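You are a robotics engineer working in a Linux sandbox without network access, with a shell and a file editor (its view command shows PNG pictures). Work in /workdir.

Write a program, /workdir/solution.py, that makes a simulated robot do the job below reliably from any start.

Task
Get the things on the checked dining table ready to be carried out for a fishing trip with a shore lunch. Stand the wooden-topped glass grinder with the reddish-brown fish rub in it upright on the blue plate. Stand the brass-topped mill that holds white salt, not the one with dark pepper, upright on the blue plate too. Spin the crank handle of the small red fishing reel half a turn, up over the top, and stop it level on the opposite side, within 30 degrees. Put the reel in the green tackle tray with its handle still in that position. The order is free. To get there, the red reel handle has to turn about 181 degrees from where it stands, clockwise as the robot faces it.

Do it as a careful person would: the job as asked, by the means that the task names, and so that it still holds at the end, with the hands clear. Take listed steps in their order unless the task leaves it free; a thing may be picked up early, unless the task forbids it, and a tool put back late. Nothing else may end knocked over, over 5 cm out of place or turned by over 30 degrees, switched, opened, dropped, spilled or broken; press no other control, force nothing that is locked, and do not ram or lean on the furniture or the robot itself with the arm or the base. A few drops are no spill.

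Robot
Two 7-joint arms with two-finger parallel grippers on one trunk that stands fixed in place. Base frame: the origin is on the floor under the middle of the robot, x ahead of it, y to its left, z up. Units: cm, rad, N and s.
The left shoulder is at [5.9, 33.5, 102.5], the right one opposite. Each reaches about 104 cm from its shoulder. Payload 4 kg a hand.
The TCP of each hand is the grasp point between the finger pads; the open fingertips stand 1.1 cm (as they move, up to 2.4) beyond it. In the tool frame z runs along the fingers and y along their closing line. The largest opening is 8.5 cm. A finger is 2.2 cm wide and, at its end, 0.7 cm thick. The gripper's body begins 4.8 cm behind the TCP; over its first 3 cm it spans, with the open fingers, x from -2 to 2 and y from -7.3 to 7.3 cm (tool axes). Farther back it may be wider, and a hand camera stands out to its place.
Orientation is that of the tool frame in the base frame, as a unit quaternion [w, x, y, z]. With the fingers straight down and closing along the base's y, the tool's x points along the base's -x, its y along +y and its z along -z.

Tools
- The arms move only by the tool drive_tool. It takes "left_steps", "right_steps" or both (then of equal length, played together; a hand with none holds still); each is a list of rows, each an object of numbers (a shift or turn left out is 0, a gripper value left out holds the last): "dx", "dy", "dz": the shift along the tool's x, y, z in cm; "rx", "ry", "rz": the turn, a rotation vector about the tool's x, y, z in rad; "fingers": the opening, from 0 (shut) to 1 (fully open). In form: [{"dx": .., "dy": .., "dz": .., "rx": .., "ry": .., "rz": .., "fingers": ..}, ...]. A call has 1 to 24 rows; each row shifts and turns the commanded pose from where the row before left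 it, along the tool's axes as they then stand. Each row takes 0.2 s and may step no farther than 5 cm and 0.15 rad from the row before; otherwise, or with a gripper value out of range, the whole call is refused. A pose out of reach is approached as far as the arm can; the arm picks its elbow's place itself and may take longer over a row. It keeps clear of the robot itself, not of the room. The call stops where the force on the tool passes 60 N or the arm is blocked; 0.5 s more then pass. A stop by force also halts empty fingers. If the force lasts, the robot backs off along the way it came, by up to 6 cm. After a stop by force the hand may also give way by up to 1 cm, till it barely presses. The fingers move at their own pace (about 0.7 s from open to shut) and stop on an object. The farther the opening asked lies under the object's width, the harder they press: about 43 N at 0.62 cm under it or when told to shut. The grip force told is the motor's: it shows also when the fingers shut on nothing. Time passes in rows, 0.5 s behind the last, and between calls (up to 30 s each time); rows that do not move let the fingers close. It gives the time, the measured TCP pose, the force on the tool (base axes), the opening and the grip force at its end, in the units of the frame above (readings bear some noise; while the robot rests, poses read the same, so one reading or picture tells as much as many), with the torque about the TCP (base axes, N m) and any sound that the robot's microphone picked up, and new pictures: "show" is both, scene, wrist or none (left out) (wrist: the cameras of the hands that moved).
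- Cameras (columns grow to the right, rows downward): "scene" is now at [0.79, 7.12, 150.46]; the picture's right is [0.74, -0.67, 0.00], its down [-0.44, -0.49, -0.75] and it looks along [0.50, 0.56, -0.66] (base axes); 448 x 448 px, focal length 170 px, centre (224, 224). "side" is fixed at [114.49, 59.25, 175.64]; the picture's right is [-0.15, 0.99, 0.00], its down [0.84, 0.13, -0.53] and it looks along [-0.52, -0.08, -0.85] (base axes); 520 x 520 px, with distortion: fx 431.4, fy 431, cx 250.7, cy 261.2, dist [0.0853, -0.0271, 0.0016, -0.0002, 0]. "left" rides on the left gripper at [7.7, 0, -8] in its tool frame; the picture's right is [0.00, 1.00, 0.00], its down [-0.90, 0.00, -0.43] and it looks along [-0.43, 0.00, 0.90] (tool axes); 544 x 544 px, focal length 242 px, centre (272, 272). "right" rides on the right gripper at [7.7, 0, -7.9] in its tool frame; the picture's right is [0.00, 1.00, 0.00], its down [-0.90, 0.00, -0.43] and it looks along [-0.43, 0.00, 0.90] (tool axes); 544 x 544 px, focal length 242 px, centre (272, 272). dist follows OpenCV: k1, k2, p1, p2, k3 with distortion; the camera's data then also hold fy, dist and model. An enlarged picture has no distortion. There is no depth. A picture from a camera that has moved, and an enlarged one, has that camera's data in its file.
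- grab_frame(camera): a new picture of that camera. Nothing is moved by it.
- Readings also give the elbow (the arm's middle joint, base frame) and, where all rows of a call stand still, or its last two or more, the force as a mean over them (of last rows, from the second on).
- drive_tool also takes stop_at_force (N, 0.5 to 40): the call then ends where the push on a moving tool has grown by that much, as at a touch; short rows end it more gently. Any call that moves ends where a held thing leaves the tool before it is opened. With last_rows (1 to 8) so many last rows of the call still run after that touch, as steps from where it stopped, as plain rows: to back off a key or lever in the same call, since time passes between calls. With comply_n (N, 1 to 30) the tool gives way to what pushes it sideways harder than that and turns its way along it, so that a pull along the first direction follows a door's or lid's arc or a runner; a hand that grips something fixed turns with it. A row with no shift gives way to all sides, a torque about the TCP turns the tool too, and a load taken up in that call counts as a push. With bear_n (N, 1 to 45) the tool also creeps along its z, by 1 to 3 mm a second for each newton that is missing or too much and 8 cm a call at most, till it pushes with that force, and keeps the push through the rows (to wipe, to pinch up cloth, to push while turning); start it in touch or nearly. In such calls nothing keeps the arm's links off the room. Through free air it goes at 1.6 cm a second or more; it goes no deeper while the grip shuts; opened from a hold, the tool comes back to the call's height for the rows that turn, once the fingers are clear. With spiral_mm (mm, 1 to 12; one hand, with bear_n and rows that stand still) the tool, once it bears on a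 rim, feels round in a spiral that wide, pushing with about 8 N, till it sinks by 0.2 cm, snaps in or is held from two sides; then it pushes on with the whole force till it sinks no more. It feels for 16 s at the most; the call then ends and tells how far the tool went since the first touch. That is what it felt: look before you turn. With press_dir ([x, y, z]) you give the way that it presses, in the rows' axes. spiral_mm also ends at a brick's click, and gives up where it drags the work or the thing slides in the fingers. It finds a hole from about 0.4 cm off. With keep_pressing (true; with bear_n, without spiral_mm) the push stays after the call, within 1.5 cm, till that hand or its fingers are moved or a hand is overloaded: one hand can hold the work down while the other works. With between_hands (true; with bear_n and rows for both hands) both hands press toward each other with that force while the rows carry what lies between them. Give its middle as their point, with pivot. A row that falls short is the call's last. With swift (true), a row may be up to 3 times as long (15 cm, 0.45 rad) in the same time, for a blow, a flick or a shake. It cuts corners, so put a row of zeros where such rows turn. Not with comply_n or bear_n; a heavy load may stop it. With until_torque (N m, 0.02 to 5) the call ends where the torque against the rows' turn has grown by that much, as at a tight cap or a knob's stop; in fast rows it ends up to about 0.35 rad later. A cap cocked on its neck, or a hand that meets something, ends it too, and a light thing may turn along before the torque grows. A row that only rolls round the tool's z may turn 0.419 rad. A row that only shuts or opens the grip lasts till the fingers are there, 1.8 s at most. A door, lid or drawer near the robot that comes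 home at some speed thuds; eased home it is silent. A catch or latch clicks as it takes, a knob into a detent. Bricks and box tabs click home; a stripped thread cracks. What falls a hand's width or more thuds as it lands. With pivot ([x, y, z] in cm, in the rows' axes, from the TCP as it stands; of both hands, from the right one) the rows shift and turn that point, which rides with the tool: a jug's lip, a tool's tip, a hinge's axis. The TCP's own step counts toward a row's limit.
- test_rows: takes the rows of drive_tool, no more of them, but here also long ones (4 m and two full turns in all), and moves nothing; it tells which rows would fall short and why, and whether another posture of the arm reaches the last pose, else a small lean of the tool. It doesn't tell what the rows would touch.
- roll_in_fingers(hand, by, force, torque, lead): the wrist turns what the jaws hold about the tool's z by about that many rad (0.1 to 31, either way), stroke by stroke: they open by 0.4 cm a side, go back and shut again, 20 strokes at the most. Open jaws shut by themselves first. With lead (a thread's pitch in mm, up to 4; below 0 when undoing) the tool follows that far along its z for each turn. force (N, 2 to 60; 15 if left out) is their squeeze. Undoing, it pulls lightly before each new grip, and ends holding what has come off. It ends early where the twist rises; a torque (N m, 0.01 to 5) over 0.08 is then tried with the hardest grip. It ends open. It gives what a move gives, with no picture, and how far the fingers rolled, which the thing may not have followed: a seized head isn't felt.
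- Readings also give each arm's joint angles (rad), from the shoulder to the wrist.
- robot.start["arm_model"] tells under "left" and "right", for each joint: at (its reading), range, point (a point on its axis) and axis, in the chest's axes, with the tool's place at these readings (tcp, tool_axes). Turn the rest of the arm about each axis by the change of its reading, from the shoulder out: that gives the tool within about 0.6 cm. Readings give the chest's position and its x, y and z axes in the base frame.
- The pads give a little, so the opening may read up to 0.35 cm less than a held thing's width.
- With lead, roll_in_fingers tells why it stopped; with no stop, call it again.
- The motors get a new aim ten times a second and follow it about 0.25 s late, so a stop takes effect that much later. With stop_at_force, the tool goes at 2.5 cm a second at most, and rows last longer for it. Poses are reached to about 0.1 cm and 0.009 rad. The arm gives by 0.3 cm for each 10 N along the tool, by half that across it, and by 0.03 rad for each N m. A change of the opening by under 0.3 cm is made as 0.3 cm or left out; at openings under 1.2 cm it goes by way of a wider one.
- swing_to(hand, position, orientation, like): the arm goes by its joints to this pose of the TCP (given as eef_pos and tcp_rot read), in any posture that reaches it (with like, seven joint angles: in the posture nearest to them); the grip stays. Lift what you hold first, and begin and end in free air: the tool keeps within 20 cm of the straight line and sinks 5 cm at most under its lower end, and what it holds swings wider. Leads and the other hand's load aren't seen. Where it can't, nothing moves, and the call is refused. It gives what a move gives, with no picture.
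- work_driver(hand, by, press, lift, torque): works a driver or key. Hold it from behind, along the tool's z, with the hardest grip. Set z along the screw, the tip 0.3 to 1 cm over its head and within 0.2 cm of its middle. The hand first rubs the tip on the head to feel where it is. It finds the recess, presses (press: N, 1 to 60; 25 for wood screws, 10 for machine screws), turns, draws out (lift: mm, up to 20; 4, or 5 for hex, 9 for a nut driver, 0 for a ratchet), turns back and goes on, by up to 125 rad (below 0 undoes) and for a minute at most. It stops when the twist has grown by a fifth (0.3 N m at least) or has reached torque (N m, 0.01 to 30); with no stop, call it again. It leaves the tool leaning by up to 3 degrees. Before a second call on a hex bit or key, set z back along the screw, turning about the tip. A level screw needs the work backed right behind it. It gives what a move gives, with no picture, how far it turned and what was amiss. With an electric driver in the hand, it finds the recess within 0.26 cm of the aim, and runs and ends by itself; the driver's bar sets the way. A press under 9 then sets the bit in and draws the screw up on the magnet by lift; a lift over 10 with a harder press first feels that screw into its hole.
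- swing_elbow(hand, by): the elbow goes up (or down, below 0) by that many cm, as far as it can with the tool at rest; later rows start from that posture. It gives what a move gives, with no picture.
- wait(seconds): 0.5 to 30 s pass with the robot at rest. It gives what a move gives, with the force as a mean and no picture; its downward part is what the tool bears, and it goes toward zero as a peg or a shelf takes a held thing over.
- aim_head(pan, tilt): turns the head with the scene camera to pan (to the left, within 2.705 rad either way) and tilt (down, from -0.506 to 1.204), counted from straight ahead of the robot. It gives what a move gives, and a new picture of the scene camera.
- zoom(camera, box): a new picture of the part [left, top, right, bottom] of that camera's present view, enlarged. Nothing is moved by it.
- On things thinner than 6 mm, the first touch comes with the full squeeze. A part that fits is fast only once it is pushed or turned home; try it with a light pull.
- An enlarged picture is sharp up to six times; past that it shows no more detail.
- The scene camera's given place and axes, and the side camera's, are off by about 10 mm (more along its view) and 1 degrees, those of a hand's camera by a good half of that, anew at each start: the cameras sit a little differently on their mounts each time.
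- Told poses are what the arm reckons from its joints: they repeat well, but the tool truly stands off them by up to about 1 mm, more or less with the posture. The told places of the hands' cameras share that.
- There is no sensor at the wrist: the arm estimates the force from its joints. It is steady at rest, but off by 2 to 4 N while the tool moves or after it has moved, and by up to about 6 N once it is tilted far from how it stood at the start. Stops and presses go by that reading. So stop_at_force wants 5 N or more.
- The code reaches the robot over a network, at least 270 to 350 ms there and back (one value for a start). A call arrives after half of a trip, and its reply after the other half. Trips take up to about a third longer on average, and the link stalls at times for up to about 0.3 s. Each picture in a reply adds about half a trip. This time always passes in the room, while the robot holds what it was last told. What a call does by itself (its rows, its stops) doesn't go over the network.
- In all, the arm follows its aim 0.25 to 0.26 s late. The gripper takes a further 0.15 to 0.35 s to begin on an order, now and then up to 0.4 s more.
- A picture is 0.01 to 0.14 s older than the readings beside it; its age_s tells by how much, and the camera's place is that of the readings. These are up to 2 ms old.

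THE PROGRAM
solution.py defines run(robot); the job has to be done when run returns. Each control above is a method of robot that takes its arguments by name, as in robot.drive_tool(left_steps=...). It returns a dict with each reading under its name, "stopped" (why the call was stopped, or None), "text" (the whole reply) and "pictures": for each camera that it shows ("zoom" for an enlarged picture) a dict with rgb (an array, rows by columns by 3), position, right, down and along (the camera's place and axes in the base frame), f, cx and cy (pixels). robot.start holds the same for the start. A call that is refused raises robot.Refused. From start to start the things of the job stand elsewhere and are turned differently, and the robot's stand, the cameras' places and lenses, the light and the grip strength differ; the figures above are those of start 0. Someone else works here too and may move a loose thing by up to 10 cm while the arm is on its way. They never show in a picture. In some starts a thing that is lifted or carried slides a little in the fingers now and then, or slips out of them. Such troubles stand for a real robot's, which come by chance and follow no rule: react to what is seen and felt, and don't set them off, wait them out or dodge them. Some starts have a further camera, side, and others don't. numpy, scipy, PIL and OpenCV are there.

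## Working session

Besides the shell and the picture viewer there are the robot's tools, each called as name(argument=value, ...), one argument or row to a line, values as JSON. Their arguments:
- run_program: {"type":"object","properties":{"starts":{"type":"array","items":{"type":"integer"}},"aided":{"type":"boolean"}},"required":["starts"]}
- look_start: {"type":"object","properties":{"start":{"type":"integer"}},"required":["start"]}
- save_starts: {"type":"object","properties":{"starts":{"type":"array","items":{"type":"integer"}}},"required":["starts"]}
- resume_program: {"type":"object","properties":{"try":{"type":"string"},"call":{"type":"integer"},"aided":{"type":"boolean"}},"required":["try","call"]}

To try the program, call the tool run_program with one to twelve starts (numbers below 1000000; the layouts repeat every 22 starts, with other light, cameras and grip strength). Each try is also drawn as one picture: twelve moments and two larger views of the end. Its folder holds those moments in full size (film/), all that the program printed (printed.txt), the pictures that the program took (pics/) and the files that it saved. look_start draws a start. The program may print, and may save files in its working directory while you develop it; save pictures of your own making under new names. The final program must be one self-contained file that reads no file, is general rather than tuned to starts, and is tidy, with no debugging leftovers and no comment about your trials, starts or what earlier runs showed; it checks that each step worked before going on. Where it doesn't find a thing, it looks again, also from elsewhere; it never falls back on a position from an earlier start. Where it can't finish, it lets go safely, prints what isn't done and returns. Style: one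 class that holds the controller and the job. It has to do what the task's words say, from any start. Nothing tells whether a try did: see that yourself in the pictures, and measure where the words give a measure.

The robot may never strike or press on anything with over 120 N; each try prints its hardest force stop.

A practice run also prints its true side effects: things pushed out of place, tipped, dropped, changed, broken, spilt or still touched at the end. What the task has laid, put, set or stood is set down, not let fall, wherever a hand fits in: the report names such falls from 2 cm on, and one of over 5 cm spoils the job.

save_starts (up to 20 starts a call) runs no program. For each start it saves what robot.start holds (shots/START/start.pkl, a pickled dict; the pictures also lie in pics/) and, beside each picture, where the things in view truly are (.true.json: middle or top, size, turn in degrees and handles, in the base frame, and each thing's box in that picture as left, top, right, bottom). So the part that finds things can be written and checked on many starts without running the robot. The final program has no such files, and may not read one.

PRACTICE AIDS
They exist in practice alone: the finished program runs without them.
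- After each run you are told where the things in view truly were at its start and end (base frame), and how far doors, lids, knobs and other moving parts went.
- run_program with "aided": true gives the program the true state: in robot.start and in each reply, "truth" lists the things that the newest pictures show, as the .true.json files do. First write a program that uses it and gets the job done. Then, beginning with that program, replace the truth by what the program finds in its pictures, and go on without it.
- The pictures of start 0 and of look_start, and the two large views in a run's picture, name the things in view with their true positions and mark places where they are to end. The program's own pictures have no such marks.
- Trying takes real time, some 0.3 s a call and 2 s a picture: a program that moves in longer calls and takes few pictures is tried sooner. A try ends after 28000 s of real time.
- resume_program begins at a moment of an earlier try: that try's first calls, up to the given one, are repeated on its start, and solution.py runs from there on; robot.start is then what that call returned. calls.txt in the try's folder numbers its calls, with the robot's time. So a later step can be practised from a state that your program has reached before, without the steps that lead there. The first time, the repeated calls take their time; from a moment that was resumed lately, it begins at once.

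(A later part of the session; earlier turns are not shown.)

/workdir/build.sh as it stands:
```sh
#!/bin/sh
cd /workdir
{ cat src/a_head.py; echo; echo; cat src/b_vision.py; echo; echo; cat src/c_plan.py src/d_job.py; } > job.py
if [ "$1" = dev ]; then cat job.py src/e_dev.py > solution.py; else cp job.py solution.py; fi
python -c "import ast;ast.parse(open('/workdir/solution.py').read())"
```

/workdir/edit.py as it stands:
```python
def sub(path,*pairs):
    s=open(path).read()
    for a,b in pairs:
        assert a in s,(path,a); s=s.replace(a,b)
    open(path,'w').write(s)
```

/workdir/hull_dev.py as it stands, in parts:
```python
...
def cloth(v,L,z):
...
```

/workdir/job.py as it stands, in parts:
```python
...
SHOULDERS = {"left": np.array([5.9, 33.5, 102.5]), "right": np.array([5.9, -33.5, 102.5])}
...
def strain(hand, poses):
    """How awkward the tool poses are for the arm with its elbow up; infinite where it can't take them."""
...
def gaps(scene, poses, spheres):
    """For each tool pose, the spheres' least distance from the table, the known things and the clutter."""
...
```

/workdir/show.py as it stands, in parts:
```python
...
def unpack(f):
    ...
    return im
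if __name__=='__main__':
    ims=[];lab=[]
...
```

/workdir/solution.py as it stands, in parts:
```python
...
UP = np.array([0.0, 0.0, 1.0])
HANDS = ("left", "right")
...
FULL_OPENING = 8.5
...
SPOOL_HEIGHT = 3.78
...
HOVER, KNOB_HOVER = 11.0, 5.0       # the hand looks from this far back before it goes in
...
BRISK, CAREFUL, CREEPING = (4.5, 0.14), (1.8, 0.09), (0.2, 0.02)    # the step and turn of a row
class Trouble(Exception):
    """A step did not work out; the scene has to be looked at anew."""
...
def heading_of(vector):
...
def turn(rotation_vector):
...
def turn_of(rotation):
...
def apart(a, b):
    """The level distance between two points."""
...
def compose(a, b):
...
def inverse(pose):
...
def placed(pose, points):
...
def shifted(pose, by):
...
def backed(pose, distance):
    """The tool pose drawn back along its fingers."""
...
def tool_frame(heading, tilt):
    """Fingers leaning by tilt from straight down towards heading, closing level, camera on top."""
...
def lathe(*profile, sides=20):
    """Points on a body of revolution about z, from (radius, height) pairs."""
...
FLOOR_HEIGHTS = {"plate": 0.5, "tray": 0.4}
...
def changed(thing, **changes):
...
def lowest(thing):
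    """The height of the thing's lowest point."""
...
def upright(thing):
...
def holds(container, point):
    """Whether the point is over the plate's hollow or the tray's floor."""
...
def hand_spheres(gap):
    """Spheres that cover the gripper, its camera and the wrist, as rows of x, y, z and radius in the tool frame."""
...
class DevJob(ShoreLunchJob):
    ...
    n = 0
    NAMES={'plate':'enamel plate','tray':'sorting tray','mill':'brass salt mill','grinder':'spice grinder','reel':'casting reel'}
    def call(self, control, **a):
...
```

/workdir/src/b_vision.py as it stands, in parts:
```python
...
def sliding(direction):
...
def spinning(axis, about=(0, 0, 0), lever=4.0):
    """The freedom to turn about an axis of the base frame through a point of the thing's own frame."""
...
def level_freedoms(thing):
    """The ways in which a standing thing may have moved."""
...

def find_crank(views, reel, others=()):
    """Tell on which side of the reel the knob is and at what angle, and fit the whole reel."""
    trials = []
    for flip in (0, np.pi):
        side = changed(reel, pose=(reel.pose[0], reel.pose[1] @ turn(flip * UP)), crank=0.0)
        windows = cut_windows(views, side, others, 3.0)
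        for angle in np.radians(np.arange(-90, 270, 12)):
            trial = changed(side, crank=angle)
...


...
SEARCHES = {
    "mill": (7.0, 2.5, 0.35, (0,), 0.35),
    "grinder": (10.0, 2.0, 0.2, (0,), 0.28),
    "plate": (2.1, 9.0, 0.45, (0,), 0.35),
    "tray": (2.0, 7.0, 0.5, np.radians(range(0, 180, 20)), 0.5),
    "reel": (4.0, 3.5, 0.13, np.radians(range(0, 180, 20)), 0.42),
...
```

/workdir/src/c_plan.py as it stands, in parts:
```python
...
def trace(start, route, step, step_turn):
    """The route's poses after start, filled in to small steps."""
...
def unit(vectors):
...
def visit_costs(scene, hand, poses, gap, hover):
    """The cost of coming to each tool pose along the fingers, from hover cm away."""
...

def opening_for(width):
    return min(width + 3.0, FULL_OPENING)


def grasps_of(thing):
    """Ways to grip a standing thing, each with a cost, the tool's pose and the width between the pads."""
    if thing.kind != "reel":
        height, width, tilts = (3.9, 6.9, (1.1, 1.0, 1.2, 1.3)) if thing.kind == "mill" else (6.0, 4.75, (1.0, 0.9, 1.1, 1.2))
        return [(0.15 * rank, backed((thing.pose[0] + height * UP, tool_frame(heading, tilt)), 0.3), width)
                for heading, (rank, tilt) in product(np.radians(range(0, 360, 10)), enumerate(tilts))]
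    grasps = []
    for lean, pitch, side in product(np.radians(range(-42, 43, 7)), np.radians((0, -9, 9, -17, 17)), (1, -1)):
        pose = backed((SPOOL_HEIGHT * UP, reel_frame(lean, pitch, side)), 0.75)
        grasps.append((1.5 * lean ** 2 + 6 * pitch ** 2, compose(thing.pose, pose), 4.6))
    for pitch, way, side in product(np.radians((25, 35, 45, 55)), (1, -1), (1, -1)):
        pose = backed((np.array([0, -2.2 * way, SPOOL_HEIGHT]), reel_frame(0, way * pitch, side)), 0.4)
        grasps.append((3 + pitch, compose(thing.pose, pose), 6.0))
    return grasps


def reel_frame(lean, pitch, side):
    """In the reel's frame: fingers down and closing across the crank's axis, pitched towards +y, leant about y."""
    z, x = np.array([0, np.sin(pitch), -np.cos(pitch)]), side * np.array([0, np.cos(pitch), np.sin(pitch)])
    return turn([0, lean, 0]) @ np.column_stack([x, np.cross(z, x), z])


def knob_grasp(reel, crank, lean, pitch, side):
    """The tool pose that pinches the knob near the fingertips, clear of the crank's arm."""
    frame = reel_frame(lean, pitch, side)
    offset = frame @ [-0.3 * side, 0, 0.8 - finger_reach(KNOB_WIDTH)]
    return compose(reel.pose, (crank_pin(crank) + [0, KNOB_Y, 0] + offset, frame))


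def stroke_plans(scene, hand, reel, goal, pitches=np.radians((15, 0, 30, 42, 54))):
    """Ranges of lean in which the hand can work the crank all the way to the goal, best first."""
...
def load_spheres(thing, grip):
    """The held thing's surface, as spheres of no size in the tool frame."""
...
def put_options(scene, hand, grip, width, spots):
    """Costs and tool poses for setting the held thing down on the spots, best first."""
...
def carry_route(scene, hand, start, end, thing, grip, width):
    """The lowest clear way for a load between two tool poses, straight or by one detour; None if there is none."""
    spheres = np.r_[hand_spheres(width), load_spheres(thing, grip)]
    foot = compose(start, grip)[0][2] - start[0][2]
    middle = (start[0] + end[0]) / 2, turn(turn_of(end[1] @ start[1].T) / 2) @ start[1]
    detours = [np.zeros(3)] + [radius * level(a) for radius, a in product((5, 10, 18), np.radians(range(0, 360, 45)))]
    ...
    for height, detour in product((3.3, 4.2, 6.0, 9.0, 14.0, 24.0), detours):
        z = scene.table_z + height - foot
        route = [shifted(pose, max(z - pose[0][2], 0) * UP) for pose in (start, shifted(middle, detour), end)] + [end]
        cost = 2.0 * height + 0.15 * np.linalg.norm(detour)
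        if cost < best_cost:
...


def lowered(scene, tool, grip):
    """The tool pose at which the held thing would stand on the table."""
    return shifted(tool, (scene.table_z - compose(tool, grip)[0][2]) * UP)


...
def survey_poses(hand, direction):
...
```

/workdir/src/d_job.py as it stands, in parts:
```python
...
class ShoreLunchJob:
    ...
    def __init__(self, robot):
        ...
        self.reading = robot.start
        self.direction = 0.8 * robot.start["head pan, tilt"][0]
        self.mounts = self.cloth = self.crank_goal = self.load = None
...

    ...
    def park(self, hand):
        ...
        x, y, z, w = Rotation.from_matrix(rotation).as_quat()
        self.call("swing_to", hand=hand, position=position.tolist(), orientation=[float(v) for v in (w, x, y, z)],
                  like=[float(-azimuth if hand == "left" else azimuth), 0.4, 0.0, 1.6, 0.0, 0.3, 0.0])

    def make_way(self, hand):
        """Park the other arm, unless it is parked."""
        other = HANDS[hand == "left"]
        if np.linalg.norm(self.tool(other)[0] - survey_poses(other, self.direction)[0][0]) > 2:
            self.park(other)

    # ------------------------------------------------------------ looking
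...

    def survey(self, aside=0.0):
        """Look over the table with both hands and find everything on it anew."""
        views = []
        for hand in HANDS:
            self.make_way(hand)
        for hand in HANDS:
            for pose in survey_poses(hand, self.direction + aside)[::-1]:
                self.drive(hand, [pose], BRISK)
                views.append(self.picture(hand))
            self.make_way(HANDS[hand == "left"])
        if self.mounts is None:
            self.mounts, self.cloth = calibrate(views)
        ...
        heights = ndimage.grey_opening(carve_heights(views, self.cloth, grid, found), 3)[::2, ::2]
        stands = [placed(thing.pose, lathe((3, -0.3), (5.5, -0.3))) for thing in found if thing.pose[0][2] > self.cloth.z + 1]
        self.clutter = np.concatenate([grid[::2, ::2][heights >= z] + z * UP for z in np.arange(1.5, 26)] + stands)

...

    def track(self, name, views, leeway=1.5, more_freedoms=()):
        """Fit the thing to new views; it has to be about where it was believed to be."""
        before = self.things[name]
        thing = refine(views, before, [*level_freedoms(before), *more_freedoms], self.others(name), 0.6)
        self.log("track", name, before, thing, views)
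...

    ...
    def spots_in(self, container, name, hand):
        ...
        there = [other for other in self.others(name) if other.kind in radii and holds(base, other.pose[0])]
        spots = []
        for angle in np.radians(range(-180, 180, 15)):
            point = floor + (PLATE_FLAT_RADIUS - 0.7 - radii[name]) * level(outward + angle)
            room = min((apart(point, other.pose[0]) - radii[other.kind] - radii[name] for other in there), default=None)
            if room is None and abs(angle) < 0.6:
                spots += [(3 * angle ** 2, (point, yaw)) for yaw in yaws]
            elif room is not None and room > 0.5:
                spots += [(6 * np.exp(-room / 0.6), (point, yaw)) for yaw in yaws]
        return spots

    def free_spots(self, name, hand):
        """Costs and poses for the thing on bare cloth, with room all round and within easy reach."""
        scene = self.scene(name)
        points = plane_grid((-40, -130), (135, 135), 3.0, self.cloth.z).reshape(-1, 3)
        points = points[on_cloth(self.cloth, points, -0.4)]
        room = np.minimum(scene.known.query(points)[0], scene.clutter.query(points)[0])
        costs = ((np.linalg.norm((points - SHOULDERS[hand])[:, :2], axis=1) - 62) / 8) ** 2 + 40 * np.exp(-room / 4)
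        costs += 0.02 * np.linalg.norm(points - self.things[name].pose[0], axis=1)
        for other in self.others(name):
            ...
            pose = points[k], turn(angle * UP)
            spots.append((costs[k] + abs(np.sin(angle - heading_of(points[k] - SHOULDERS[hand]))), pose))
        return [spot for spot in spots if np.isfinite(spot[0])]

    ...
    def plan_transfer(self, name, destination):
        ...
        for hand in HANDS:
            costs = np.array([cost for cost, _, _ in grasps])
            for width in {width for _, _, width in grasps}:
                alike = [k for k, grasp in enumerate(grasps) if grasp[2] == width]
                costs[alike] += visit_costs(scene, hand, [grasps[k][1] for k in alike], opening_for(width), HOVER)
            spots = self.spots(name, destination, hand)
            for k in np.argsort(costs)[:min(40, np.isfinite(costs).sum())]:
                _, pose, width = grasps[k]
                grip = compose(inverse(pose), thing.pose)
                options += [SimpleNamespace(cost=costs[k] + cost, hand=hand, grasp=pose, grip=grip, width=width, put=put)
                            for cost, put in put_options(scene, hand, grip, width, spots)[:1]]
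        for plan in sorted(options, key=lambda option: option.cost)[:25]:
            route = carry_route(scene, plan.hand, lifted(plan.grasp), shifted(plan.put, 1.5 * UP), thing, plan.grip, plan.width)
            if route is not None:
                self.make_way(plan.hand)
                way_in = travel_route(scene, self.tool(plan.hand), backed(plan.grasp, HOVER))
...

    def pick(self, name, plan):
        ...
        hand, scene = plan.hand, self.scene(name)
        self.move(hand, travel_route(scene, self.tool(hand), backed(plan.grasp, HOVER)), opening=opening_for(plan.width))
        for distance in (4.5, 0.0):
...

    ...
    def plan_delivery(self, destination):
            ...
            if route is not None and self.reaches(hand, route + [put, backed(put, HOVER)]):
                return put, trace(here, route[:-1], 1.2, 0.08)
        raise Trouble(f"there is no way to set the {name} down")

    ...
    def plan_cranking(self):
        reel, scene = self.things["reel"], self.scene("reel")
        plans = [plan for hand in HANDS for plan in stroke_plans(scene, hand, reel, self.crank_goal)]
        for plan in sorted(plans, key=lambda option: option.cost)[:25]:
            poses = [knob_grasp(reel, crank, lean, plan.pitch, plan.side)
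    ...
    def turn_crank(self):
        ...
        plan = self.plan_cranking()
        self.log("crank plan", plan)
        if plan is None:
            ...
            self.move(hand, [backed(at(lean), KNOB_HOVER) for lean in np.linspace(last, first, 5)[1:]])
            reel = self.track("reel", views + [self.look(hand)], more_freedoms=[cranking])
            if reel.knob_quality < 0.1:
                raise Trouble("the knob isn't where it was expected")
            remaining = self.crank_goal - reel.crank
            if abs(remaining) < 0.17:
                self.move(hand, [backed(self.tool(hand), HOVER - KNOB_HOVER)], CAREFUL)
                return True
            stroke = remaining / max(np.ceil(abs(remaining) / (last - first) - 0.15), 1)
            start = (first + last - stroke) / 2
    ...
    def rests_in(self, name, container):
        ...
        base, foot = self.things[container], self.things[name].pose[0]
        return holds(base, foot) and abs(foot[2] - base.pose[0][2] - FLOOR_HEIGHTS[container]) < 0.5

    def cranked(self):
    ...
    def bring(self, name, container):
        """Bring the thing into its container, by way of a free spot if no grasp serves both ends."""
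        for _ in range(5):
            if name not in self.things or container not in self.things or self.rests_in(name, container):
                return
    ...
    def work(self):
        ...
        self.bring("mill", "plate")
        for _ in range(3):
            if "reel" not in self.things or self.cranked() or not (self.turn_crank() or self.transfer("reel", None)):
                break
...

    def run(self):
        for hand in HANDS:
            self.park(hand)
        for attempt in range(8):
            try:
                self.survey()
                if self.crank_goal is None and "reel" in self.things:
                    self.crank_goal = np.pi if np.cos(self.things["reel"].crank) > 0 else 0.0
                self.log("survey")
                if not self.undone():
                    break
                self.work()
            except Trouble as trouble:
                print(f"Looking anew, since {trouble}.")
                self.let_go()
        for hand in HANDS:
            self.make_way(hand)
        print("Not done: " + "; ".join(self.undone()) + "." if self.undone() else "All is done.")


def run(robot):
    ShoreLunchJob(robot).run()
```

```bash
cd /workdir; cat > /tmp/e4.py <<'EOF'
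from edit import sub
import re
s=open('src/c_plan.py').read()
a=s.index('def opening_for'); b=s.index('def reel_frame')
s=s[:a]+'''def grasps_of(thing):
    """Ways to grip the thing, each with its cost, the tool's pose, the width between the pads and their opening.

    Grips are deep, and upright pads are preferred: what slips from between them lands on its foot.
    """
    grasps = []

    def add(cost, point, frame, depth, width, room=3.0):
        pose = compose(thing.pose, backed((np.asarray(point, float), frame), depth))
        grasps.append(SimpleNamespace(cost=cost, pose=pose, width=width, opening=min(width + room, FULL_OPENING)))

    if thing.kind != "reel":
        height, width, tilts = (3.9, 6.9, (1.1, 1.0, 1.2, 1.3)) if thing.kind == "mill" else (6.0, 4.75, (1.0, 0.9, 1.1, 1.2))
        for heading, (rank, tilt) in product(np.radians(range(0, 360, 10)), enumerate(tilts)):
            add(0.15 * rank, height * UP, tool_frame(heading, tilt), 0.3, width)
        return grasps
    for lean, side in product(np.radians(range(-60, 61, 10)), (1, -1)):
        across_discs = turn([0, lean, 0]) @ tool_frame(0, 0) @ turn(np.pi / 2 * (1 - side) * UP)
        near_crank = np.cos(thing.crank - lean - np.pi / 2) > 0.45
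        add(1.2 + lean ** 2 + 3 * near_crank, SPOOL_HEIGHT * UP, across_discs, 3.3, 5.45, room=1.6)
    if upright(thing):
        for lean, pitch, side in product(np.radians(range(-42, 43, 7)), np.radians((0, -9, 9, -17, 17)), (1, -1)):
            add(14 * lean ** 2 + 6 * pitch ** 2, SPOOL_HEIGHT * UP, reel_frame(lean, pitch, side), 0.75, 4.6)
        for pitch, way, side in product(np.radians((25, 35, 45, 55)), (1, -1), (1, -1)):
            add(3 + pitch, (0, -2.2 * way, SPOOL_HEIGHT), reel_frame(0, way * pitch, side), 0.4, 6.0)
    return grasps


'''+s[b:]
open('src/c_plan.py','w').write(s)
sub('src/c_plan.py',
('''    spheres = np.r_[hand_spheres(width), load_spheres(thing, grip)]
    foot = compose(start, grip)[0][2] - start[0][2]
''','''    load = load_spheres(thing, grip)
    spheres = np.r_[hand_spheres(width), load]
'''),
('''        z = scene.table_z + height - foot
        route = [shifted(pose, max(z - pose[0][2], 0) * UP) for pose in (start, shifted(middle, detour), end)] + [end]
''','''        route = [shifted(pose, max(scene.table_z + height - placed(pose, load[:, :3])[:, 2].min(), 0) * UP)
                 for pose in (start, shifted(middle, detour), end)] + [end]
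'''),
('''    """The tool pose at which the held thing would stand on the table."""
    return shifted(tool, (scene.table_z - compose(tool, grip)[0][2]) * UP)
''','''    """The tool pose at which the held thing would stand upright on the table."""
    (x, y, _), rotation = compose(tool, grip)
    axis = np.cross(rotation[:, 2], UP)
    righting = turn(unit(axis) * np.arctan2(np.linalg.norm(axis), rotation[2, 2]))
    return compose((np.array([x, y, scene.table_z]), righting @ rotation), inverse(grip))
'''))
sub('src/d_job.py',
('''        self.call("swing_to", hand=hand, position=position.tolist(), orientation=[float(v) for v in (w, x, y, z)],
                  like=[float(-azimuth if hand == "left" else azimuth), 0.4, 0.0, 1.6, 0.0, 0.3, 0.0])
''','''        try:
            self.call("swing_to", hand=hand, position=position.tolist(), orientation=[float(v) for v in (w, x, y, z)],
                      like=[float(-azimuth if hand == "left" else azimuth), 0.4, 0.0, 1.6, 0.0, 0.3, 0.0])
        except Trouble:
            self.drive(hand, [(position, rotation)], BRISK)
'''),
('''    def make_way(self, hand):
        """Park the other arm, unless it is parked."""
        other = HANDS[hand == "left"]
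        if np.linalg.norm(self.tool(other)[0] - survey_poses(other, self.direction)[0][0]) > 2:
            self.park(other)
''','''    def clear(self, working=None):
        """Park each arm but the working one, unless it is parked."""
        for hand in HANDS:
            if hand != working and np.linalg.norm(self.tool(hand)[0] - survey_poses(hand, self.direction)[0][0]) > 2:
                self.park(hand)
'''),
('''    def survey(self, aside=0.0):
        """Look over the table with both hands and find everything on it anew."""
        views = []
        for hand in HANDS:
            self.make_way(hand)
        for hand in HANDS:
            for pose in survey_poses(hand, self.direction + aside)[::-1]:
                self.drive(hand, [pose], BRISK)
                views.append(self.picture(hand))
            self.make_way(HANDS[hand == "left"])
''','''    def survey(self, aside):
        """Look over the table with both hands, turned aside by that much, and find everything on it anew."""
        views = []
        for hand in HANDS:
            self.clear()
            for pose in survey_poses(hand, self.direction + aside)[::-1]:
                self.drive(hand, [pose], BRISK)
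                views.append(self.picture(hand))
'''),
('''        stands = [placed(thing.pose, lathe((3, -0.3), (5.5, -0.3))) for thing in found if thing.pose[0][2] > self.cloth.z + 1]
''','''        stands = [placed(thing.pose, lathe((3, -0.3), (5.5, -0.3))) for thing in found if lowest(thing) > self.cloth.z + 1]
'''),
('self.make_way(plan.hand)','self.clear(plan.hand)'),
('abs(np.sin(angle - heading_of(points[k]','abs(np.cos(angle - heading_of(points[k]'),
('''            costs = np.array([cost for cost, _, _ in grasps])
            for width in {width for _, _, width in grasps}:
                alike = [k for k, grasp in enumerate(grasps) if grasp[2] == width]
                costs[alike] += visit_costs(scene, hand, [grasps[k][1] for k in alike], opening_for(width), HOVER)
''','''            costs = np.array([grasp.cost for grasp in grasps])
            for opening in {grasp.opening for grasp in grasps}:
                alike = [k for k, grasp in enumerate(grasps) if grasp.opening == opening]
                costs[alike] += visit_costs(scene, hand, [grasps[k].pose for k in alike], opening, HOVER)
'''),
('''                _, pose, width = grasps[k]
                grip = compose(inverse(pose), thing.pose)
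                options += [SimpleNamespace(cost=costs[k] + cost, hand=hand, grasp=pose, grip=grip, width=width, put=put)
                            for cost, put in put_options(scene, hand, grip, width, spots)[:1]]
''','''                grip = compose(inverse(grasps[k].pose), thing.pose)
                options += [changed(grasps[k], cost=costs[k] + cost, hand=hand, grip=grip, put=put)
                            for cost, put in put_options(scene, hand, grip, grasps[k].width, spots)[:1]]
'''),
('plan.grasp','plan.pose'),
('opening=opening_for(plan.width)','opening=plan.opening'),
('trace(here, route[:-1], 1.2, 0.08)','trace(here, route[:-1], 0.9, 0.08)'),
('''    def track(self, name, views, leeway=1.5, more_freedoms=()):''','''    def track(self, name, views, leeway=1.5):'''),
('[*level_freedoms(before), *more_freedoms]','level_freedoms(before)'),
('''            reel = self.track("reel", views + [self.look(hand)], more_freedoms=[cranking])
            if reel.knob_quality < 0.1:
                raise Trouble("the knob isn't where it was expected")
            remaining = self.crank_goal - reel.crank
            if abs(remaining) < 0.17:
                self.move(hand, [backed(self.tool(hand), HOVER - KNOB_HOVER)], CAREFUL)
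                return True
''','''            views.append(self.look(hand))
            reel = find_crank(views, self.track("reel", views), self.others("reel"), sides=(0,))
            self.log("crank", "reel", reel)
            if reel.knob_quality < 0.15:
                raise Trouble("the knob isn't to be seen")
            self.things["reel"] = reel
            remaining = self.crank_goal - reel.crank
            if abs(remaining) < 0.17:
                most_upright = at(np.clip(0, first, last))
                self.move(hand, [backed(most_upright, KNOB_HOVER), backed(most_upright, HOVER)], CAREFUL)
                return True
'''),
('''        return holds(base, foot) and abs(foot[2] - base.pose[0][2] - FLOOR_HEIGHTS[container]) < 0.5
''','''        return upright(self.things[name]) and holds(base, foot) and abs(foot[2] - base.pose[0][2] - FLOOR_HEIGHTS[container]) < 0.5
'''),
('''        reel, scene = self.things["reel"], self.scene("reel")
        plans = [plan for hand in HANDS for plan in stroke_plans(scene, hand, reel, self.crank_goal)]
''','''        reel, scene = self.things["reel"], self.scene("reel")
        plans = [plan for hand in HANDS if upright(reel) for plan in stroke_plans(scene, hand, reel, self.crank_goal)]
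'''),
)
s=open('src/d_job.py').read()
a=s.index('    def run(self):'); b=s.index('def run(robot)')
s=s[:a]+'''    def run(self):
        for aside in (0.0, 0.0, 0.15, -0.15) * 2:
            try:
                self.let_go()
                self.survey(aside)
                if self.crank_goal is None and "reel" in self.things:
                    self.crank_goal = np.pi if np.cos(self.things["reel"].crank) > 0 else 0.0
                self.log("survey")
                if not self.undone():
                    break
                self.work()
            except Trouble as trouble:
                print(f"Looking anew, since {trouble}.")
        self.let_go()
        self.clear()
        print("Not done: " + "; ".join(self.undone()) + "." if self.undone() else "All is done.")


'''+s[b:]
open('src/d_job.py','w').write(s)
sub('src/b_vision.py',
('def find_crank(views, reel, others=()):','def find_crank(views, reel, others, sides=(0, np.pi)):'),
('for flip in (0, np.pi):','for flip in sides:'),
('np.arange(-90, 270, 12)','np.arange(-84, 270, 12)'))
EOF
python /tmp/e4.py
cat > src/e_dev.py <<'EOF'


# ---------------------------------------------------------------- development only
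import pickle, time as _time, builtins
_LOG = open('log.txt', 'w')
def note(*a): builtins.print(*a, file=_LOG, flush=True)
def print(*a): note(*a); builtins.print(' '.join(map(str, a))[:130])
class DevJob(ShoreLunchJob):
    truth = {}
    n = 0
    NAMES={'plate':'enamel plate','tray':'sorting tray','mill':'brass salt mill','grinder':'spice grinder','reel':'casting reel'}
    def call(self, control, **a):
        reply = super().call(control, **a)
        self.n += 1
        for t in reply.get('truth') or []: self.truth[t['name']] = t
        if reply.get('stopped') and 'as much as was asked' not in reply['stopped']: note('  #%d stopped:' % self.n, str(reply['stopped'])[:150])
        if 'fall short' in reply['text'] or 'out of reach' in reply['text']:
            note('  #%d' % self.n, [l[:130] for l in reply['text'].split('\n') if 'fall short' in l or 'out of reach' in l])
        return reply
    def err(self, name, t):
        s = '%s q %.2f' % (np.round(t.pose[0], 1), t.quality)
        if t.kind in ('reel','tray'): s += ' yaw %.0f' % np.degrees(heading_of(t.pose[1][:, 1]) - np.pi / 2)
        if not upright(t): s += ' TIPPED'
        if t.crank is not None: s += ' crank %.0f kq %.2f' % (np.degrees(t.crank), t.knob_quality)
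        T = self.truth.get(self.NAMES.get(name))
        if T:
            s += ' ERR %s' % np.round(t.pose[0] - np.r_[T['centre'][:2], T['foot_top_z'][0]], 2)
            if name == 'reel' and 'red reel handle' in self.truth: s += ' true %.0f' % (self.truth['red reel handle'].get('now') - 89)
        return s
    def keep(self, tag, views, *more):
        slim = [SimpleNamespace(**{k: v for k, v in vars(view).items() if k not in ('tint', 'colours', 'open', 'rgb')}, jpg=cv2.imencode('.png', view.rgb)[1]) for view in views]
        pickle.dump((slim, self.cloth, dict(self.things), dict(self.truth), *more), open('%03d_%s.pkl' % (self.n, tag), 'wb'))
    def prepare(self, view):
        self.recent = (getattr(self, 'recent', []) + [view])[-14:]
        return super().prepare(view)
    def log(self, what, *a):
        head = '#%d %.0fs %s' % (self.n, self.reading['time'], what)
        if what == 'track':
            note(head, a[0], self.err(a[0], a[2]), 'moved %.2f' % apart(a[1].pose[0], a[2].pose[0])); self.keep('track_' + a[0], a[3], a[1], a[2])
        elif what == 'crank':
            note(head, self.err(a[0], a[1]))
        elif what == 'load':
            tool = a[3][0].tool; d = np.linalg.norm(a[2].pose[0] - a[1].pose[0])
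            if d > 0.55 or a[2].quality < 0.35:
                (print if d > 0.6 else note)(head, a[0], 'shift %s turn %s' % (np.round((a[2].pose[0] - a[1].pose[0]), 1), np.round(np.degrees(turn_of(a[2].pose[1] @ a[1].pose[1].T) @ tool[1]))), 'gap %.2f' % a[3][0].gap, self.err(a[0], a[2]))
            self.keep('load_' + a[0], a[3], a[1], a[2])
        elif what == 'container':
            if a[2].quality < 0.45 or apart(a[1].pose[0], a[2].pose[0]) > 0.6: note(head, a[0], self.err(a[0], a[2]), 'unmoved %.2f moved %.2f' % (a[4], apart(a[1].pose[0], a[2].pose[0])))
        elif what == 'survey':
            note(head, 'clutter', len(self.clutter))
            for n, t in self.things.items():
                if not n.startswith('other') or t.kind not in ('mill', 'grinder'): note('     ', n, self.err(n, t))
            missing = [k for k in SEARCHES if k not in self.things]
            if missing: print(head, 'MISSING', missing)
            self.keep('survey', self.recent, self.clutter, self.mounts)
        elif what == 'plan' and a[2] is not None:
            p = a[2]; d = lambda P: '%s tilt %.0f head %.0f' % (np.round(P[0], 1), np.degrees(np.arccos(-P[1][2, 2])), np.degrees(heading_of(P[1][:, 2])))
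            note(head, a[0], a[1], p.hand, 'cost %.1f w %.1f' % (p.cost, p.width), d(p.pose), '->', d(p.put))
        elif what == 'crank plan' and a[0] is not None:
            p = a[0]; note(head, p.hand, 'cost %.1f pitch %.0f side %d' % (p.cost, np.degrees(p.pitch), p.side), np.round(np.degrees(p.leans)))
        else:
            note(head, *[np.round(x, 2) if isinstance(x, (float, np.ndarray)) else str(x)[:20] for x in a])


def run(robot):
    DevJob(robot).run()
EOF
./build.sh dev
cat > test_plan.py <<'EOF'
import sys,time,pickle,glob
import solution as S
from show import *
S.note=lambda *a: __import__('builtins').print(*a)
import builtins; print=builtins.print
class Fake:
    class Refused(Exception): pass
    def __init__(s): s.start={'head pan, tilt':[0,0],'time':0}
class Off(DevJob):
    def __init__(s,f,refind=False):
        super().__init__(Fake()); d=unpack(f); s.V,s.cloth,s.things,s.truth,s.clutter,s.mounts=d
        s.direction=0.7 if s.truth['enamel plate']['centre'][1]>70 else 0; s.k=0; s.crank_goal=np.pi
        if refind: s.survey(0)
    def clear(s,h=None): pass
    def drive(s,*a,**k): pass
    def picture(s,h): s.k+=1; return s.V[(s.k-1)%len(s.V)]
    def tool(s,h): return survey_poses(h,s.direction)[0]
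    def reaches(s,h,r): return True
    def keep(s,*a): pass
if __name__=='__main__':
  for f in sys.argv[1:]:
    print('=====',f); j=Off(f,'start6' in f and '024' not in f); t0=time.time()
    p=j.plan_cranking(); j.log('crank plan',p)
    if p is None: j.log('plan','reel',None,j.plan_transfer('reel',None))
    j.things['reel']=changed(j.things['reel'],crank=np.pi)
    j.log('plan','reel','tray',j.plan_transfer('reel','tray')); print('   t',round(time.time()-t0,1))
EOF
python test_plan.py runs/015_start6/{186,378}_survey.pkl runs/015_start*/024_survey.pkl
```

```text
===== runs/015_start6/186_survey.pkl
#0 0s crank plan None
#0 0s plan reel None None
#0 0s plan reel tray None
   t 0.0
===== runs/015_start6/378_survey.pkl
#0 0s crank plan None
#0 0s plan reel None None
#0 0s plan reel tray None
   t 0.0
===== runs/015_start0/024_survey.pkl
#0 0s crank plan left cost 0.5 pitch 0 side 1 [-42.  18.]
#0 0s plan reel tray left cost 3.5 w 5.5 [57.5 53.5 82.7] tilt 30 head -27 -> [88.  36.5 83.1] tilt 30 head -12
   t 0.9
===== runs/015_start1/024_survey.pkl
#0 0s crank plan None
#0 0s plan reel None right cost 7.9 w 4.6 [ 91.7 -16.2  80.4] tilt 32 head 22 -> [ 65.  -60.6  80.4] tilt 32 head -87
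#0 0s plan reel tray right cost 7.2 w 4.6 [ 91.7 -16.2  80.4] tilt 32 head 22 -> [ 72.5 -31.4  80.8] tilt 32 head -51
   t 1.4
===== runs/015_start10/024_survey.pkl
#0 0s crank plan right cost 0.1 pitch 0 side -1 [-30.  30.]
#0 0s plan reel tray None
   t 0.3
===== runs/015_start12/024_survey.pkl
#0 0s crank plan right cost 0.8 pitch 0 side -1 [-60.   0.]
#0 0s plan reel tray right cost 3.0 w 5.5 [ 59.4 -15.3  81.8] tilt 50 head 79 -> [ 92.4 -23.4  82.2] tilt 50 head 24
   t 0.6
===== runs/015_start13/024_survey.pkl
#0 0s crank plan None
#0 0s plan reel None right cost 4.8 w 5.5 [ 90.1 -16.4  82.5] tilt 30 head 15 -> [ 65.3 -56.4  82.5] tilt 30 head -100
#0 0s plan reel tray right cost 1.9 w 5.5 [ 89.6 -16.5  82.2] tilt 40 head 15 -> [ 67.4 -24.6  82.6] tilt 40 head 24
   t 1.1
===== runs/015_start14/024_survey.pkl
#0 0s crank plan None
#0 0s plan reel None right cost 6.9 w 4.6 [ 85.3 -14.   80.5] tilt 27 head 36 -> [ 64.7 -64.1  80.5] tilt 27 head 20
#0 0s plan reel tray right cost 5.7 w 4.6 [ 85.3 -14.   80.5] tilt 27 head 36 -> [ 69.9 -32.2  80.9] tilt 27 head 56
   t 1.1
===== runs/015_start2/024_survey.pkl
#0 0s crank plan None
#0 0s plan reel None right cost 1.6 w 4.6 [69.9  0.7 80.4] tilt 17 head 38 -> [64.8 -4.1 80.4] tilt 17 head 30
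#0 0s plan reel tray right cost 1.1 w 4.6 [69.9  0.7 80.4] tilt 17 head 38 -> [ 71.3 -31.1  80.8] tilt 17 head 6
   t 2.3
===== runs/015_start4/024_survey.pkl
#0 0s crank plan left cost 1.2 pitch 0 side -1 [-24.  36.]
#0 0s plan reel tray left cost 2.6 w 4.6 [52.1 60.1 80.5] tilt 17 head 53 -> [80.8 60.2 80.9] tilt 17 head 18
   t 0.7
===== runs/015_start5/024_survey.pkl
#0 0s crank plan right cost 3.2 pitch 0 side 1 [-66. -30.]
#0 0s plan reel tray right cost 2.1 w 5.5 [ 81.4 -11.1  82.6] tilt 30 head -6 -> [ 72.7 -29.9  83. ] tilt 30 head 72
   t 1.7
===== runs/015_start6/024_survey.pkl
#0 0s crank plan right cost 2.1 pitch 0 side -1 [-66. -18.]
#0 0s plan reel tray right cost 1.8 w 5.5 [66.2  0.8 82.3] tilt 40 head 41 -> [ 87.6 -36.6  82.7] tilt 40 head -12
   t 0.8
===== runs/015_start7/024_survey.pkl
#0 0s crank plan right cost 0.0 pitch 15 side 1 [-30.  30.]
#0 0s plan reel tray right cost 0.7 w 4.6 [ 68.5 -33.7  80.5] tilt 9 head -13 -> [ 67.3 -59.   80.9] tilt 9 head -78
   t 2.1
===== runs/015_start9/024_survey.pkl
#0 0s crank plan None
#0 0s plan reel None right cost 3.9 w 4.6 [ 85.1 -16.6  80.5] tilt 22 head 3 -> [64.7 -4.  80.5] tilt 22 head -8
#0 0s plan reel tray right cost 3.5 w 4.6 [ 85.2 -16.6  80.5] tilt 18 head 19 -> [ 82.  -34.6  80.9] tilt 18 head -28
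   t 1.1
```

```bash
cd /workdir; python - <<'EOF'
from edit import sub
sub('src/d_job.py',('np.argsort(costs)[:min(40, np.isfinite(costs).sum())]','np.argsort(costs)[:min(90, np.isfinite(costs).sum())]'))
EOF
./build.sh dev; cat > dbg7.py <<'EOF'
from test_plan import *
j=Off('runs/015_start6/186_survey.pkl',True); t=j.things['reel']; print(j.err('reel',t)); sc=j.scene('reel')
for g in grasps_of(t):
    z=g.pose[1][:,2]
    print(round(g.cost,1),np.round(g.pose[0],1),'tilt %.0f head %.0f xz %.2f'%(np.degrees(np.arccos(-z[2])),np.degrees(heading_of(z)),g.pose[1][2,0]),[round(float(strain(h,[g.pose])[0]),1) for h in HANDS],np.round(gaps(sc,[g.pose],hand_spheres(g.opening)),1).ravel())
EOF
python dbg7.py
```

```text
[67.9  0.2 79.3] q 0.62 yaw 14 TIPPED crank 216 kq 0.53 ERR [-3.3  -0.77  4.12] true 206
2.3 [73.4  1.6 81.6] tilt 36 head -166 xz -0.58 [inf, inf] [3.8 inf 3.3]
2.3 [73.4  1.6 81.6] tilt 36 head -166 xz 0.58 [inf, inf] [3.8 inf inf]
2.0 [73.8  1.7 81.3] tilt 46 head -166 xz -0.72 [inf, inf] [3.5 inf 1. ]
2.0 [73.8  1.7 81.3] tilt 46 head -166 xz 0.72 [inf, inf] [3.5 inf 1. ]
1.7 [74.2  1.8 80.8] tilt 56 head -166 xz -0.83 [inf, inf] [ 1.   inf -2.6]
1.7 [74.2  1.8 80.8] tilt 56 head -166 xz 0.83 [inf, inf] [ 3.1  inf -2.6]
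1.5 [74.5  1.8 80.3] tilt 66 head -166 xz -0.91 [inf, inf] [-1.6  2.7 -4.1]
1.5 [74.5  1.8 80.3] tilt 66 head -166 xz 0.91 [inf, inf] [ 2.7  2.7 -4.1]
1.3 [74.7  1.9 79.8] tilt 76 head -166 xz -0.97 [inf, inf] [-4.2 -0.2 -4.3]
1.3 [74.7  1.9 79.8] tilt 76 head -166 xz 0.97 [inf, inf] [ 2.4 -0.2 -4.3]
1.2 [74.7  1.9 79.2] tilt 86 head -166 xz -1.00 [inf, inf] [-6.6 -0.4 -4.5]
1.2 [74.7  1.9 79.2] tilt 86 head -166 xz 1.00 [inf, inf] [-0.2 -0.4 -4.5]
1.2 [74.7  1.9 78.6] tilt 96 head -166 xz -1.00 [inf, inf] [-8.8 -0.3 -4. ]
1.2 [74.7  1.9 78.6] tilt 96 head -166 xz 1.00 [inf, inf] [-5.5 -0.3 -4. ]
1.2 [74.6  1.9 78.1] tilt 106 head -166 xz -0.96 [inf, inf] [-11.8   3.3  -0.4]
1.2 [74.6  1.9 78.1] tilt 106 head -166 xz 0.96 [inf, inf] [-11.8   3.3  -0.4]
1.3 [74.4  1.8 77.5] tilt 116 head -166 xz -0.90 [inf, inf] [-17.9   inf   3.1]
1.3 [74.4  1.8 77.5] tilt 116 head -166 xz 0.90 [inf, inf] [-17.9   inf   1.5]
1.5 [74.2  1.8 77. ] tilt 126 head -166 xz -0.81 [inf, inf] [-23.5   inf   inf]
1.5 [74.2  1.8 77. ] tilt 126 head -166 xz 0.81 [inf, inf] [-23.5   inf   2.1]
1.7 [73.8  1.7 76.6] tilt 136 head -166 xz -0.70 [inf, inf] [-28.4   inf   inf]
1.7 [73.8  1.7 76.6] tilt 136 head -166 xz 0.70 [inf, inf] [-28.4   inf   3.1]
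2.0 [73.4  1.6 76.2] tilt 146 head -166 xz -0.56 [inf, inf] [-32.6   inf   inf]
2.0 [73.4  1.6 76.2] tilt 146 head -166 xz 0.56 [inf, inf] [-32.6   inf   5.1]
2.3 [72.9  1.4 75.9] tilt 156 head -166 xz -0.41 [inf, inf] [-35.8   inf   inf]
2.3 [72.9  1.4 75.9] tilt 156 head -166 xz 0.41 [inf, inf] [-35.8   inf   inf]
```

```bash
cd /workdir; python - <<'EOF'
from edit import sub
sub('src/c_plan.py',
('range(-60, 61, 10)','range(-120, 121, 10)'),
('''            add(3 + pitch, (0, -2.2 * way, SPOOL_HEIGHT), reel_frame(0, way * pitch, side), 0.4, 6.0)
''','''            add(3 + pitch, (0, -2.2 * way, SPOOL_HEIGHT), reel_frame(0, way * pitch, side), 0.4, 6.0)
    else:
        lean = np.pi / 2 * np.sign(thing.pose[1][2, 0])
        for pitch, way, side in product(np.radians((0, 15, 30, 45)), (1, -1), (1, -1)):
            add(3 + pitch, (0, -2.0 * way, 3.35), reel_frame(lean, way * pitch, side), 0.8, 6.6)
'''))
sub('src/d_job.py',
('''        """Costs and poses for the thing on bare cloth, with room all round and within easy reach."""
        scene = self.scene(name)
''','''        """Costs and poses for the thing on bare cloth, with room all round and within easy reach.

        A thing that lies on its side may also be laid there as it is, turned so that it can be righted.
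        """
        thing, scene = self.things[name], self.scene(name)
'''),
('np.linalg.norm(points - self.things[name].pose[0], axis=1)','np.linalg.norm(points - thing.pose[0], axis=1)'),
('''        spots = []
        for k, angle in product([k for k in np.argsort(costs)[:6] if room[k] > 7], np.radians(range(0, 360, 20))):
            pose = points[k], turn(angle * UP)
            spots.append((costs[k] + abs(np.cos(angle - heading_of(points[k] - SHOULDERS[hand]))), pose))
        return [spot for spot in spots if np.isfinite(spot[0])]
''','''        spots = []
        for k, angle in product([k for k in np.argsort(costs)[:6] if room[k] > 7], np.radians(range(0, 360, 20))):
            askew = abs(np.cos(angle - heading_of(points[k] - SHOULDERS[hand])))
            spots.append((costs[k] + askew, (points[k], turn(angle * UP))))
            if not upright(thing):
                lying = turn((angle + np.pi / 2 - heading_of(thing.pose[1][:, 1])) * UP) @ thing.pose[1]
                rise = -lowest(changed(thing, pose=(np.zeros(3), lying)))
                spots.append((costs[k] + 8 + 8 * askew, (points[k] + rise * UP, lying)))
        return [spot for spot in spots if np.isfinite(spot[0])]
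'''))
EOF
./build.sh dev; cat > dbg7.py <<'EOF'
from test_plan import *
j=Off('runs/015_start6/186_survey.pkl',True); t0=j.things['reel']
for xy in ((71,1),(88,-14),(66,-30)):
  for yaw in range(0,360,45):
    t=spinning(UP,SPOOL_HEIGHT*UP,1.0)(t0,np.radians(yaw)); t=sliding(np.r_[xy,0]-placed(t.pose,SPOOL_HEIGHT*UP)*[1,1,0])(t,1)
    j.things['reel']=t; s='%s %3d '%(xy,yaw)
    if xy[1]<-20: j.things['tray']=sliding((10,-20,0))(j.things['tray'],0)
    for k in range(3):
        p=j.plan_transfer('reel',None)
        if p is None: s+=' NONE'; break
        j.things['reel']=changed(j.things['reel'],pose=compose(p.put,p.grip)); tl=lambda P:np.degrees(np.arccos(-P[1][2,2]))
        s+=' | %s c%.1f w%.1f t%.0f->%.0f %s %s'%(p.hand,p.cost,p.width,tl(p.pose),tl(p.put),np.round(j.things['reel'].pose[0][:2]),'UP' if upright(j.things['reel']) else 'ly')
        if upright(j.things['reel']): break
    print(s)
EOF
python dbg7.py; python test_plan.py runs/015_start10/024_survey.pkl
```

```text
(71, 1)   0  | left c12.6 w6.6 t30->30 [65.  2.] ly | left c7.1 w5.5 t16->80 [65.  5.] UP
(71, 1)  45  | left c12.1 w6.6 t16->16 [65.  2.] ly | left c7.1 w5.5 t16->80 [65.  5.] UP
(71, 1)  90  | left c3.6 w5.5 t66->30 [65.  8.] UP
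(71, 1) 135  | right c3.3 w5.5 t76->20 [ 65. -10.] UP
(71, 1) 180  | right c3.4 w5.5 t66->30 [ 65. -10.] UP
(71, 1) 225  | right c3.3 w5.5 t76->20 [ 65. -10.] UP
(71, 1) 270  | right c12.2 w6.6 t16->16 [65. -1.] ly | right c7.3 w5.5 t16->80 [65. -7.] UP
(71, 1) 315  | right c12.5 w6.6 t30->30 [65. -1.] ly | right c7.3 w5.5 t16->80 [65. -7.] UP
(88, -14)   0  | right c17.1 w5.5 t24->24 [ 65. -16.] ly | left c3.7 w5.5 t76->20 [65.  8.] UP
(88, -14)  45  | left c14.4 w6.6 t45->45 [65. -1.] ly | left c12.1 w6.6 t16->16 [65.  2.] ly | left c7.1 w5.5 t16->80 [65.  5.] UP
(88, -14)  90  | right c13.1 w6.6 t30->30 [65. -4.] ly | left c3.6 w5.5 t66->30 [65.  8.] UP
(88, -14) 135  | right c3.6 w5.5 t76->20 [ 65. -13.] UP
(88, -14) 180  | right c3.4 w5.5 t76->20 [ 65. -13.] UP
(88, -14) 225  | right c4.1 w5.5 t66->30 [ 65. -13.] UP
(88, -14) 270  | right c13.1 w6.6 t30->30 [65. -4.] ly | right c6.8 w5.5 t16->80 [65. -7.] UP
(88, -14) 315  | right c14.8 w6.6 t45->45 [65. -4.] ly | right c6.8 w5.5 t16->80 [65. -7.] UP
(66, -30)   0  | right c13.1 w6.6 t6->6 [ 65. -19.] ly | left c3.7 w5.5 t76->20 [65.  8.] UP
(66, -30)  45  | right c6.6 w5.5 t16->80 [65. -7.] UP
(66, -30)  90  | left c3.9 w5.5 t76->20 [65.  8.] UP
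(66, -30) 135  | left c3.8 w5.5 t76->20 [65.  8.] UP
(66, -30) 180  | right c4.7 w5.5 t36->60 [ 65. -16.] UP
(66, -30) 225  | right c3.6 w5.5 t76->20 [ 65. -16.] UP
(66, -30) 270  | right c5.4 w5.5 t16->80 [65. -7.] UP
(66, -30) 315  | right c12.6 w6.6 t6->6 [ 65. -19.] ly | right c4.7 w5.5 t36->60 [ 65. -16.] UP
===== runs/015_start10/024_survey.pkl
#0 0s crank plan right cost 0.1 pitch 0 side -1 [-30.  30.]
#0 0s plan reel tray right cost 2.8 w 5.5 [ 57.5 -29.2  82.3] tilt 40 head 90 -> [ 92.  -30.2  82.7] tilt 40 head 0
   t 1.2
```

```bash
cd /workdir; python - <<'EOF'
from edit import sub
sub('src/d_job.py',('        for _ in range(3):\n            if "reel" not','        for _ in range(5):\n            if "reel" not'))
sub('src/e_dev.py',('    DevJob(robot).run()','    job = DevJob(robot)\n    if robot.start["time"] > 5: job.crank_goal = np.pi; job.direction = 0.75 if robot.start["head pan, tilt"][0] > 0.5 else 0.0\n    job.run()'))
EOF
./build.sh dev
```

```text
(no output)
```

resume_program(
  try="runs/015_start6",
  call=163,
  aided=true,
)

```text
start 6: the program ran to its end; ended at 914 s after 341 calls; force stops 0; side effects: none; picture: runs/016_start6/film.png
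truly, at the start (base frame, cm): spice grinder middle [79.5, 11.0, 81.8], turned -128.0 degrees; enamel plate middle [73.1, 40.6, 77.1], turned 140.0 degrees; brass salt mill middle [98.8, 26.8, 82.7], turned -8.0 degrees; red reel handle middle [70.1, -1.8, 80.0], turned to 88.9 degrees (shut 0.0, open 360.0); casting reel middle [67.8, 2.1, 79.3], turned 42.0 degrees; sorting tray middle [89.5, -37.0, 77.5], turned -107.0 degrees
truly, at the end (base frame, cm): spice grinder middle [77.1, 41.0, 82.3], turned -114.0 degrees; enamel plate middle [73.1, 40.6, 77.1], turned 140.0 degrees; brass salt mill middle [70.0, 40.3, 81.2], turned 16.0 degrees; red reel handle middle [89.5, -41.3, 80.2], turned to 281.8 degrees (shut 0.0, open 360.0); casting reel middle [89.6, -36.8, 79.7], turned -13.0 degrees; sorting tray middle [89.5, -37.0, 77.5], turned -106.0 degrees; crankbait lure middle [88.0, -56.0, 77.1], turned -18.0 degrees; crankbait lure middle [87.9, -62.8, 77.1], turned -22.0 degrees
truly, parts that move: red reel handle turns from 0 (shut) to 360 (open) degrees: 88.9 at the start, 88.9 to 319.8 on the way, 281.8 at the end
#45 365s load reel shift [ 0.   0.  -1.5] turn [ 0.  8. -0.] gap 6.80 [67.5  0.5 80. ] q 0.76 yaw 14 TIPPED crank 213 kq 0.05 ERR 
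Looking anew, since the reel isn't where it was expected.
Looking anew, since the right hand didn't get there (stopped in row 4 (right hand): the held thing left the tool; the commanded po
#158 587s load reel shift [ -1.5  -0.6 -12.9] turn [ -0. -23.  -0.] gap 0.00 [ 71.8 -11.1  69. ] q 0.37 yaw 21 TIPPED crank 175 kq
Setting it down on the spot, since the reel has slipped from the fingers.
All is done.
```

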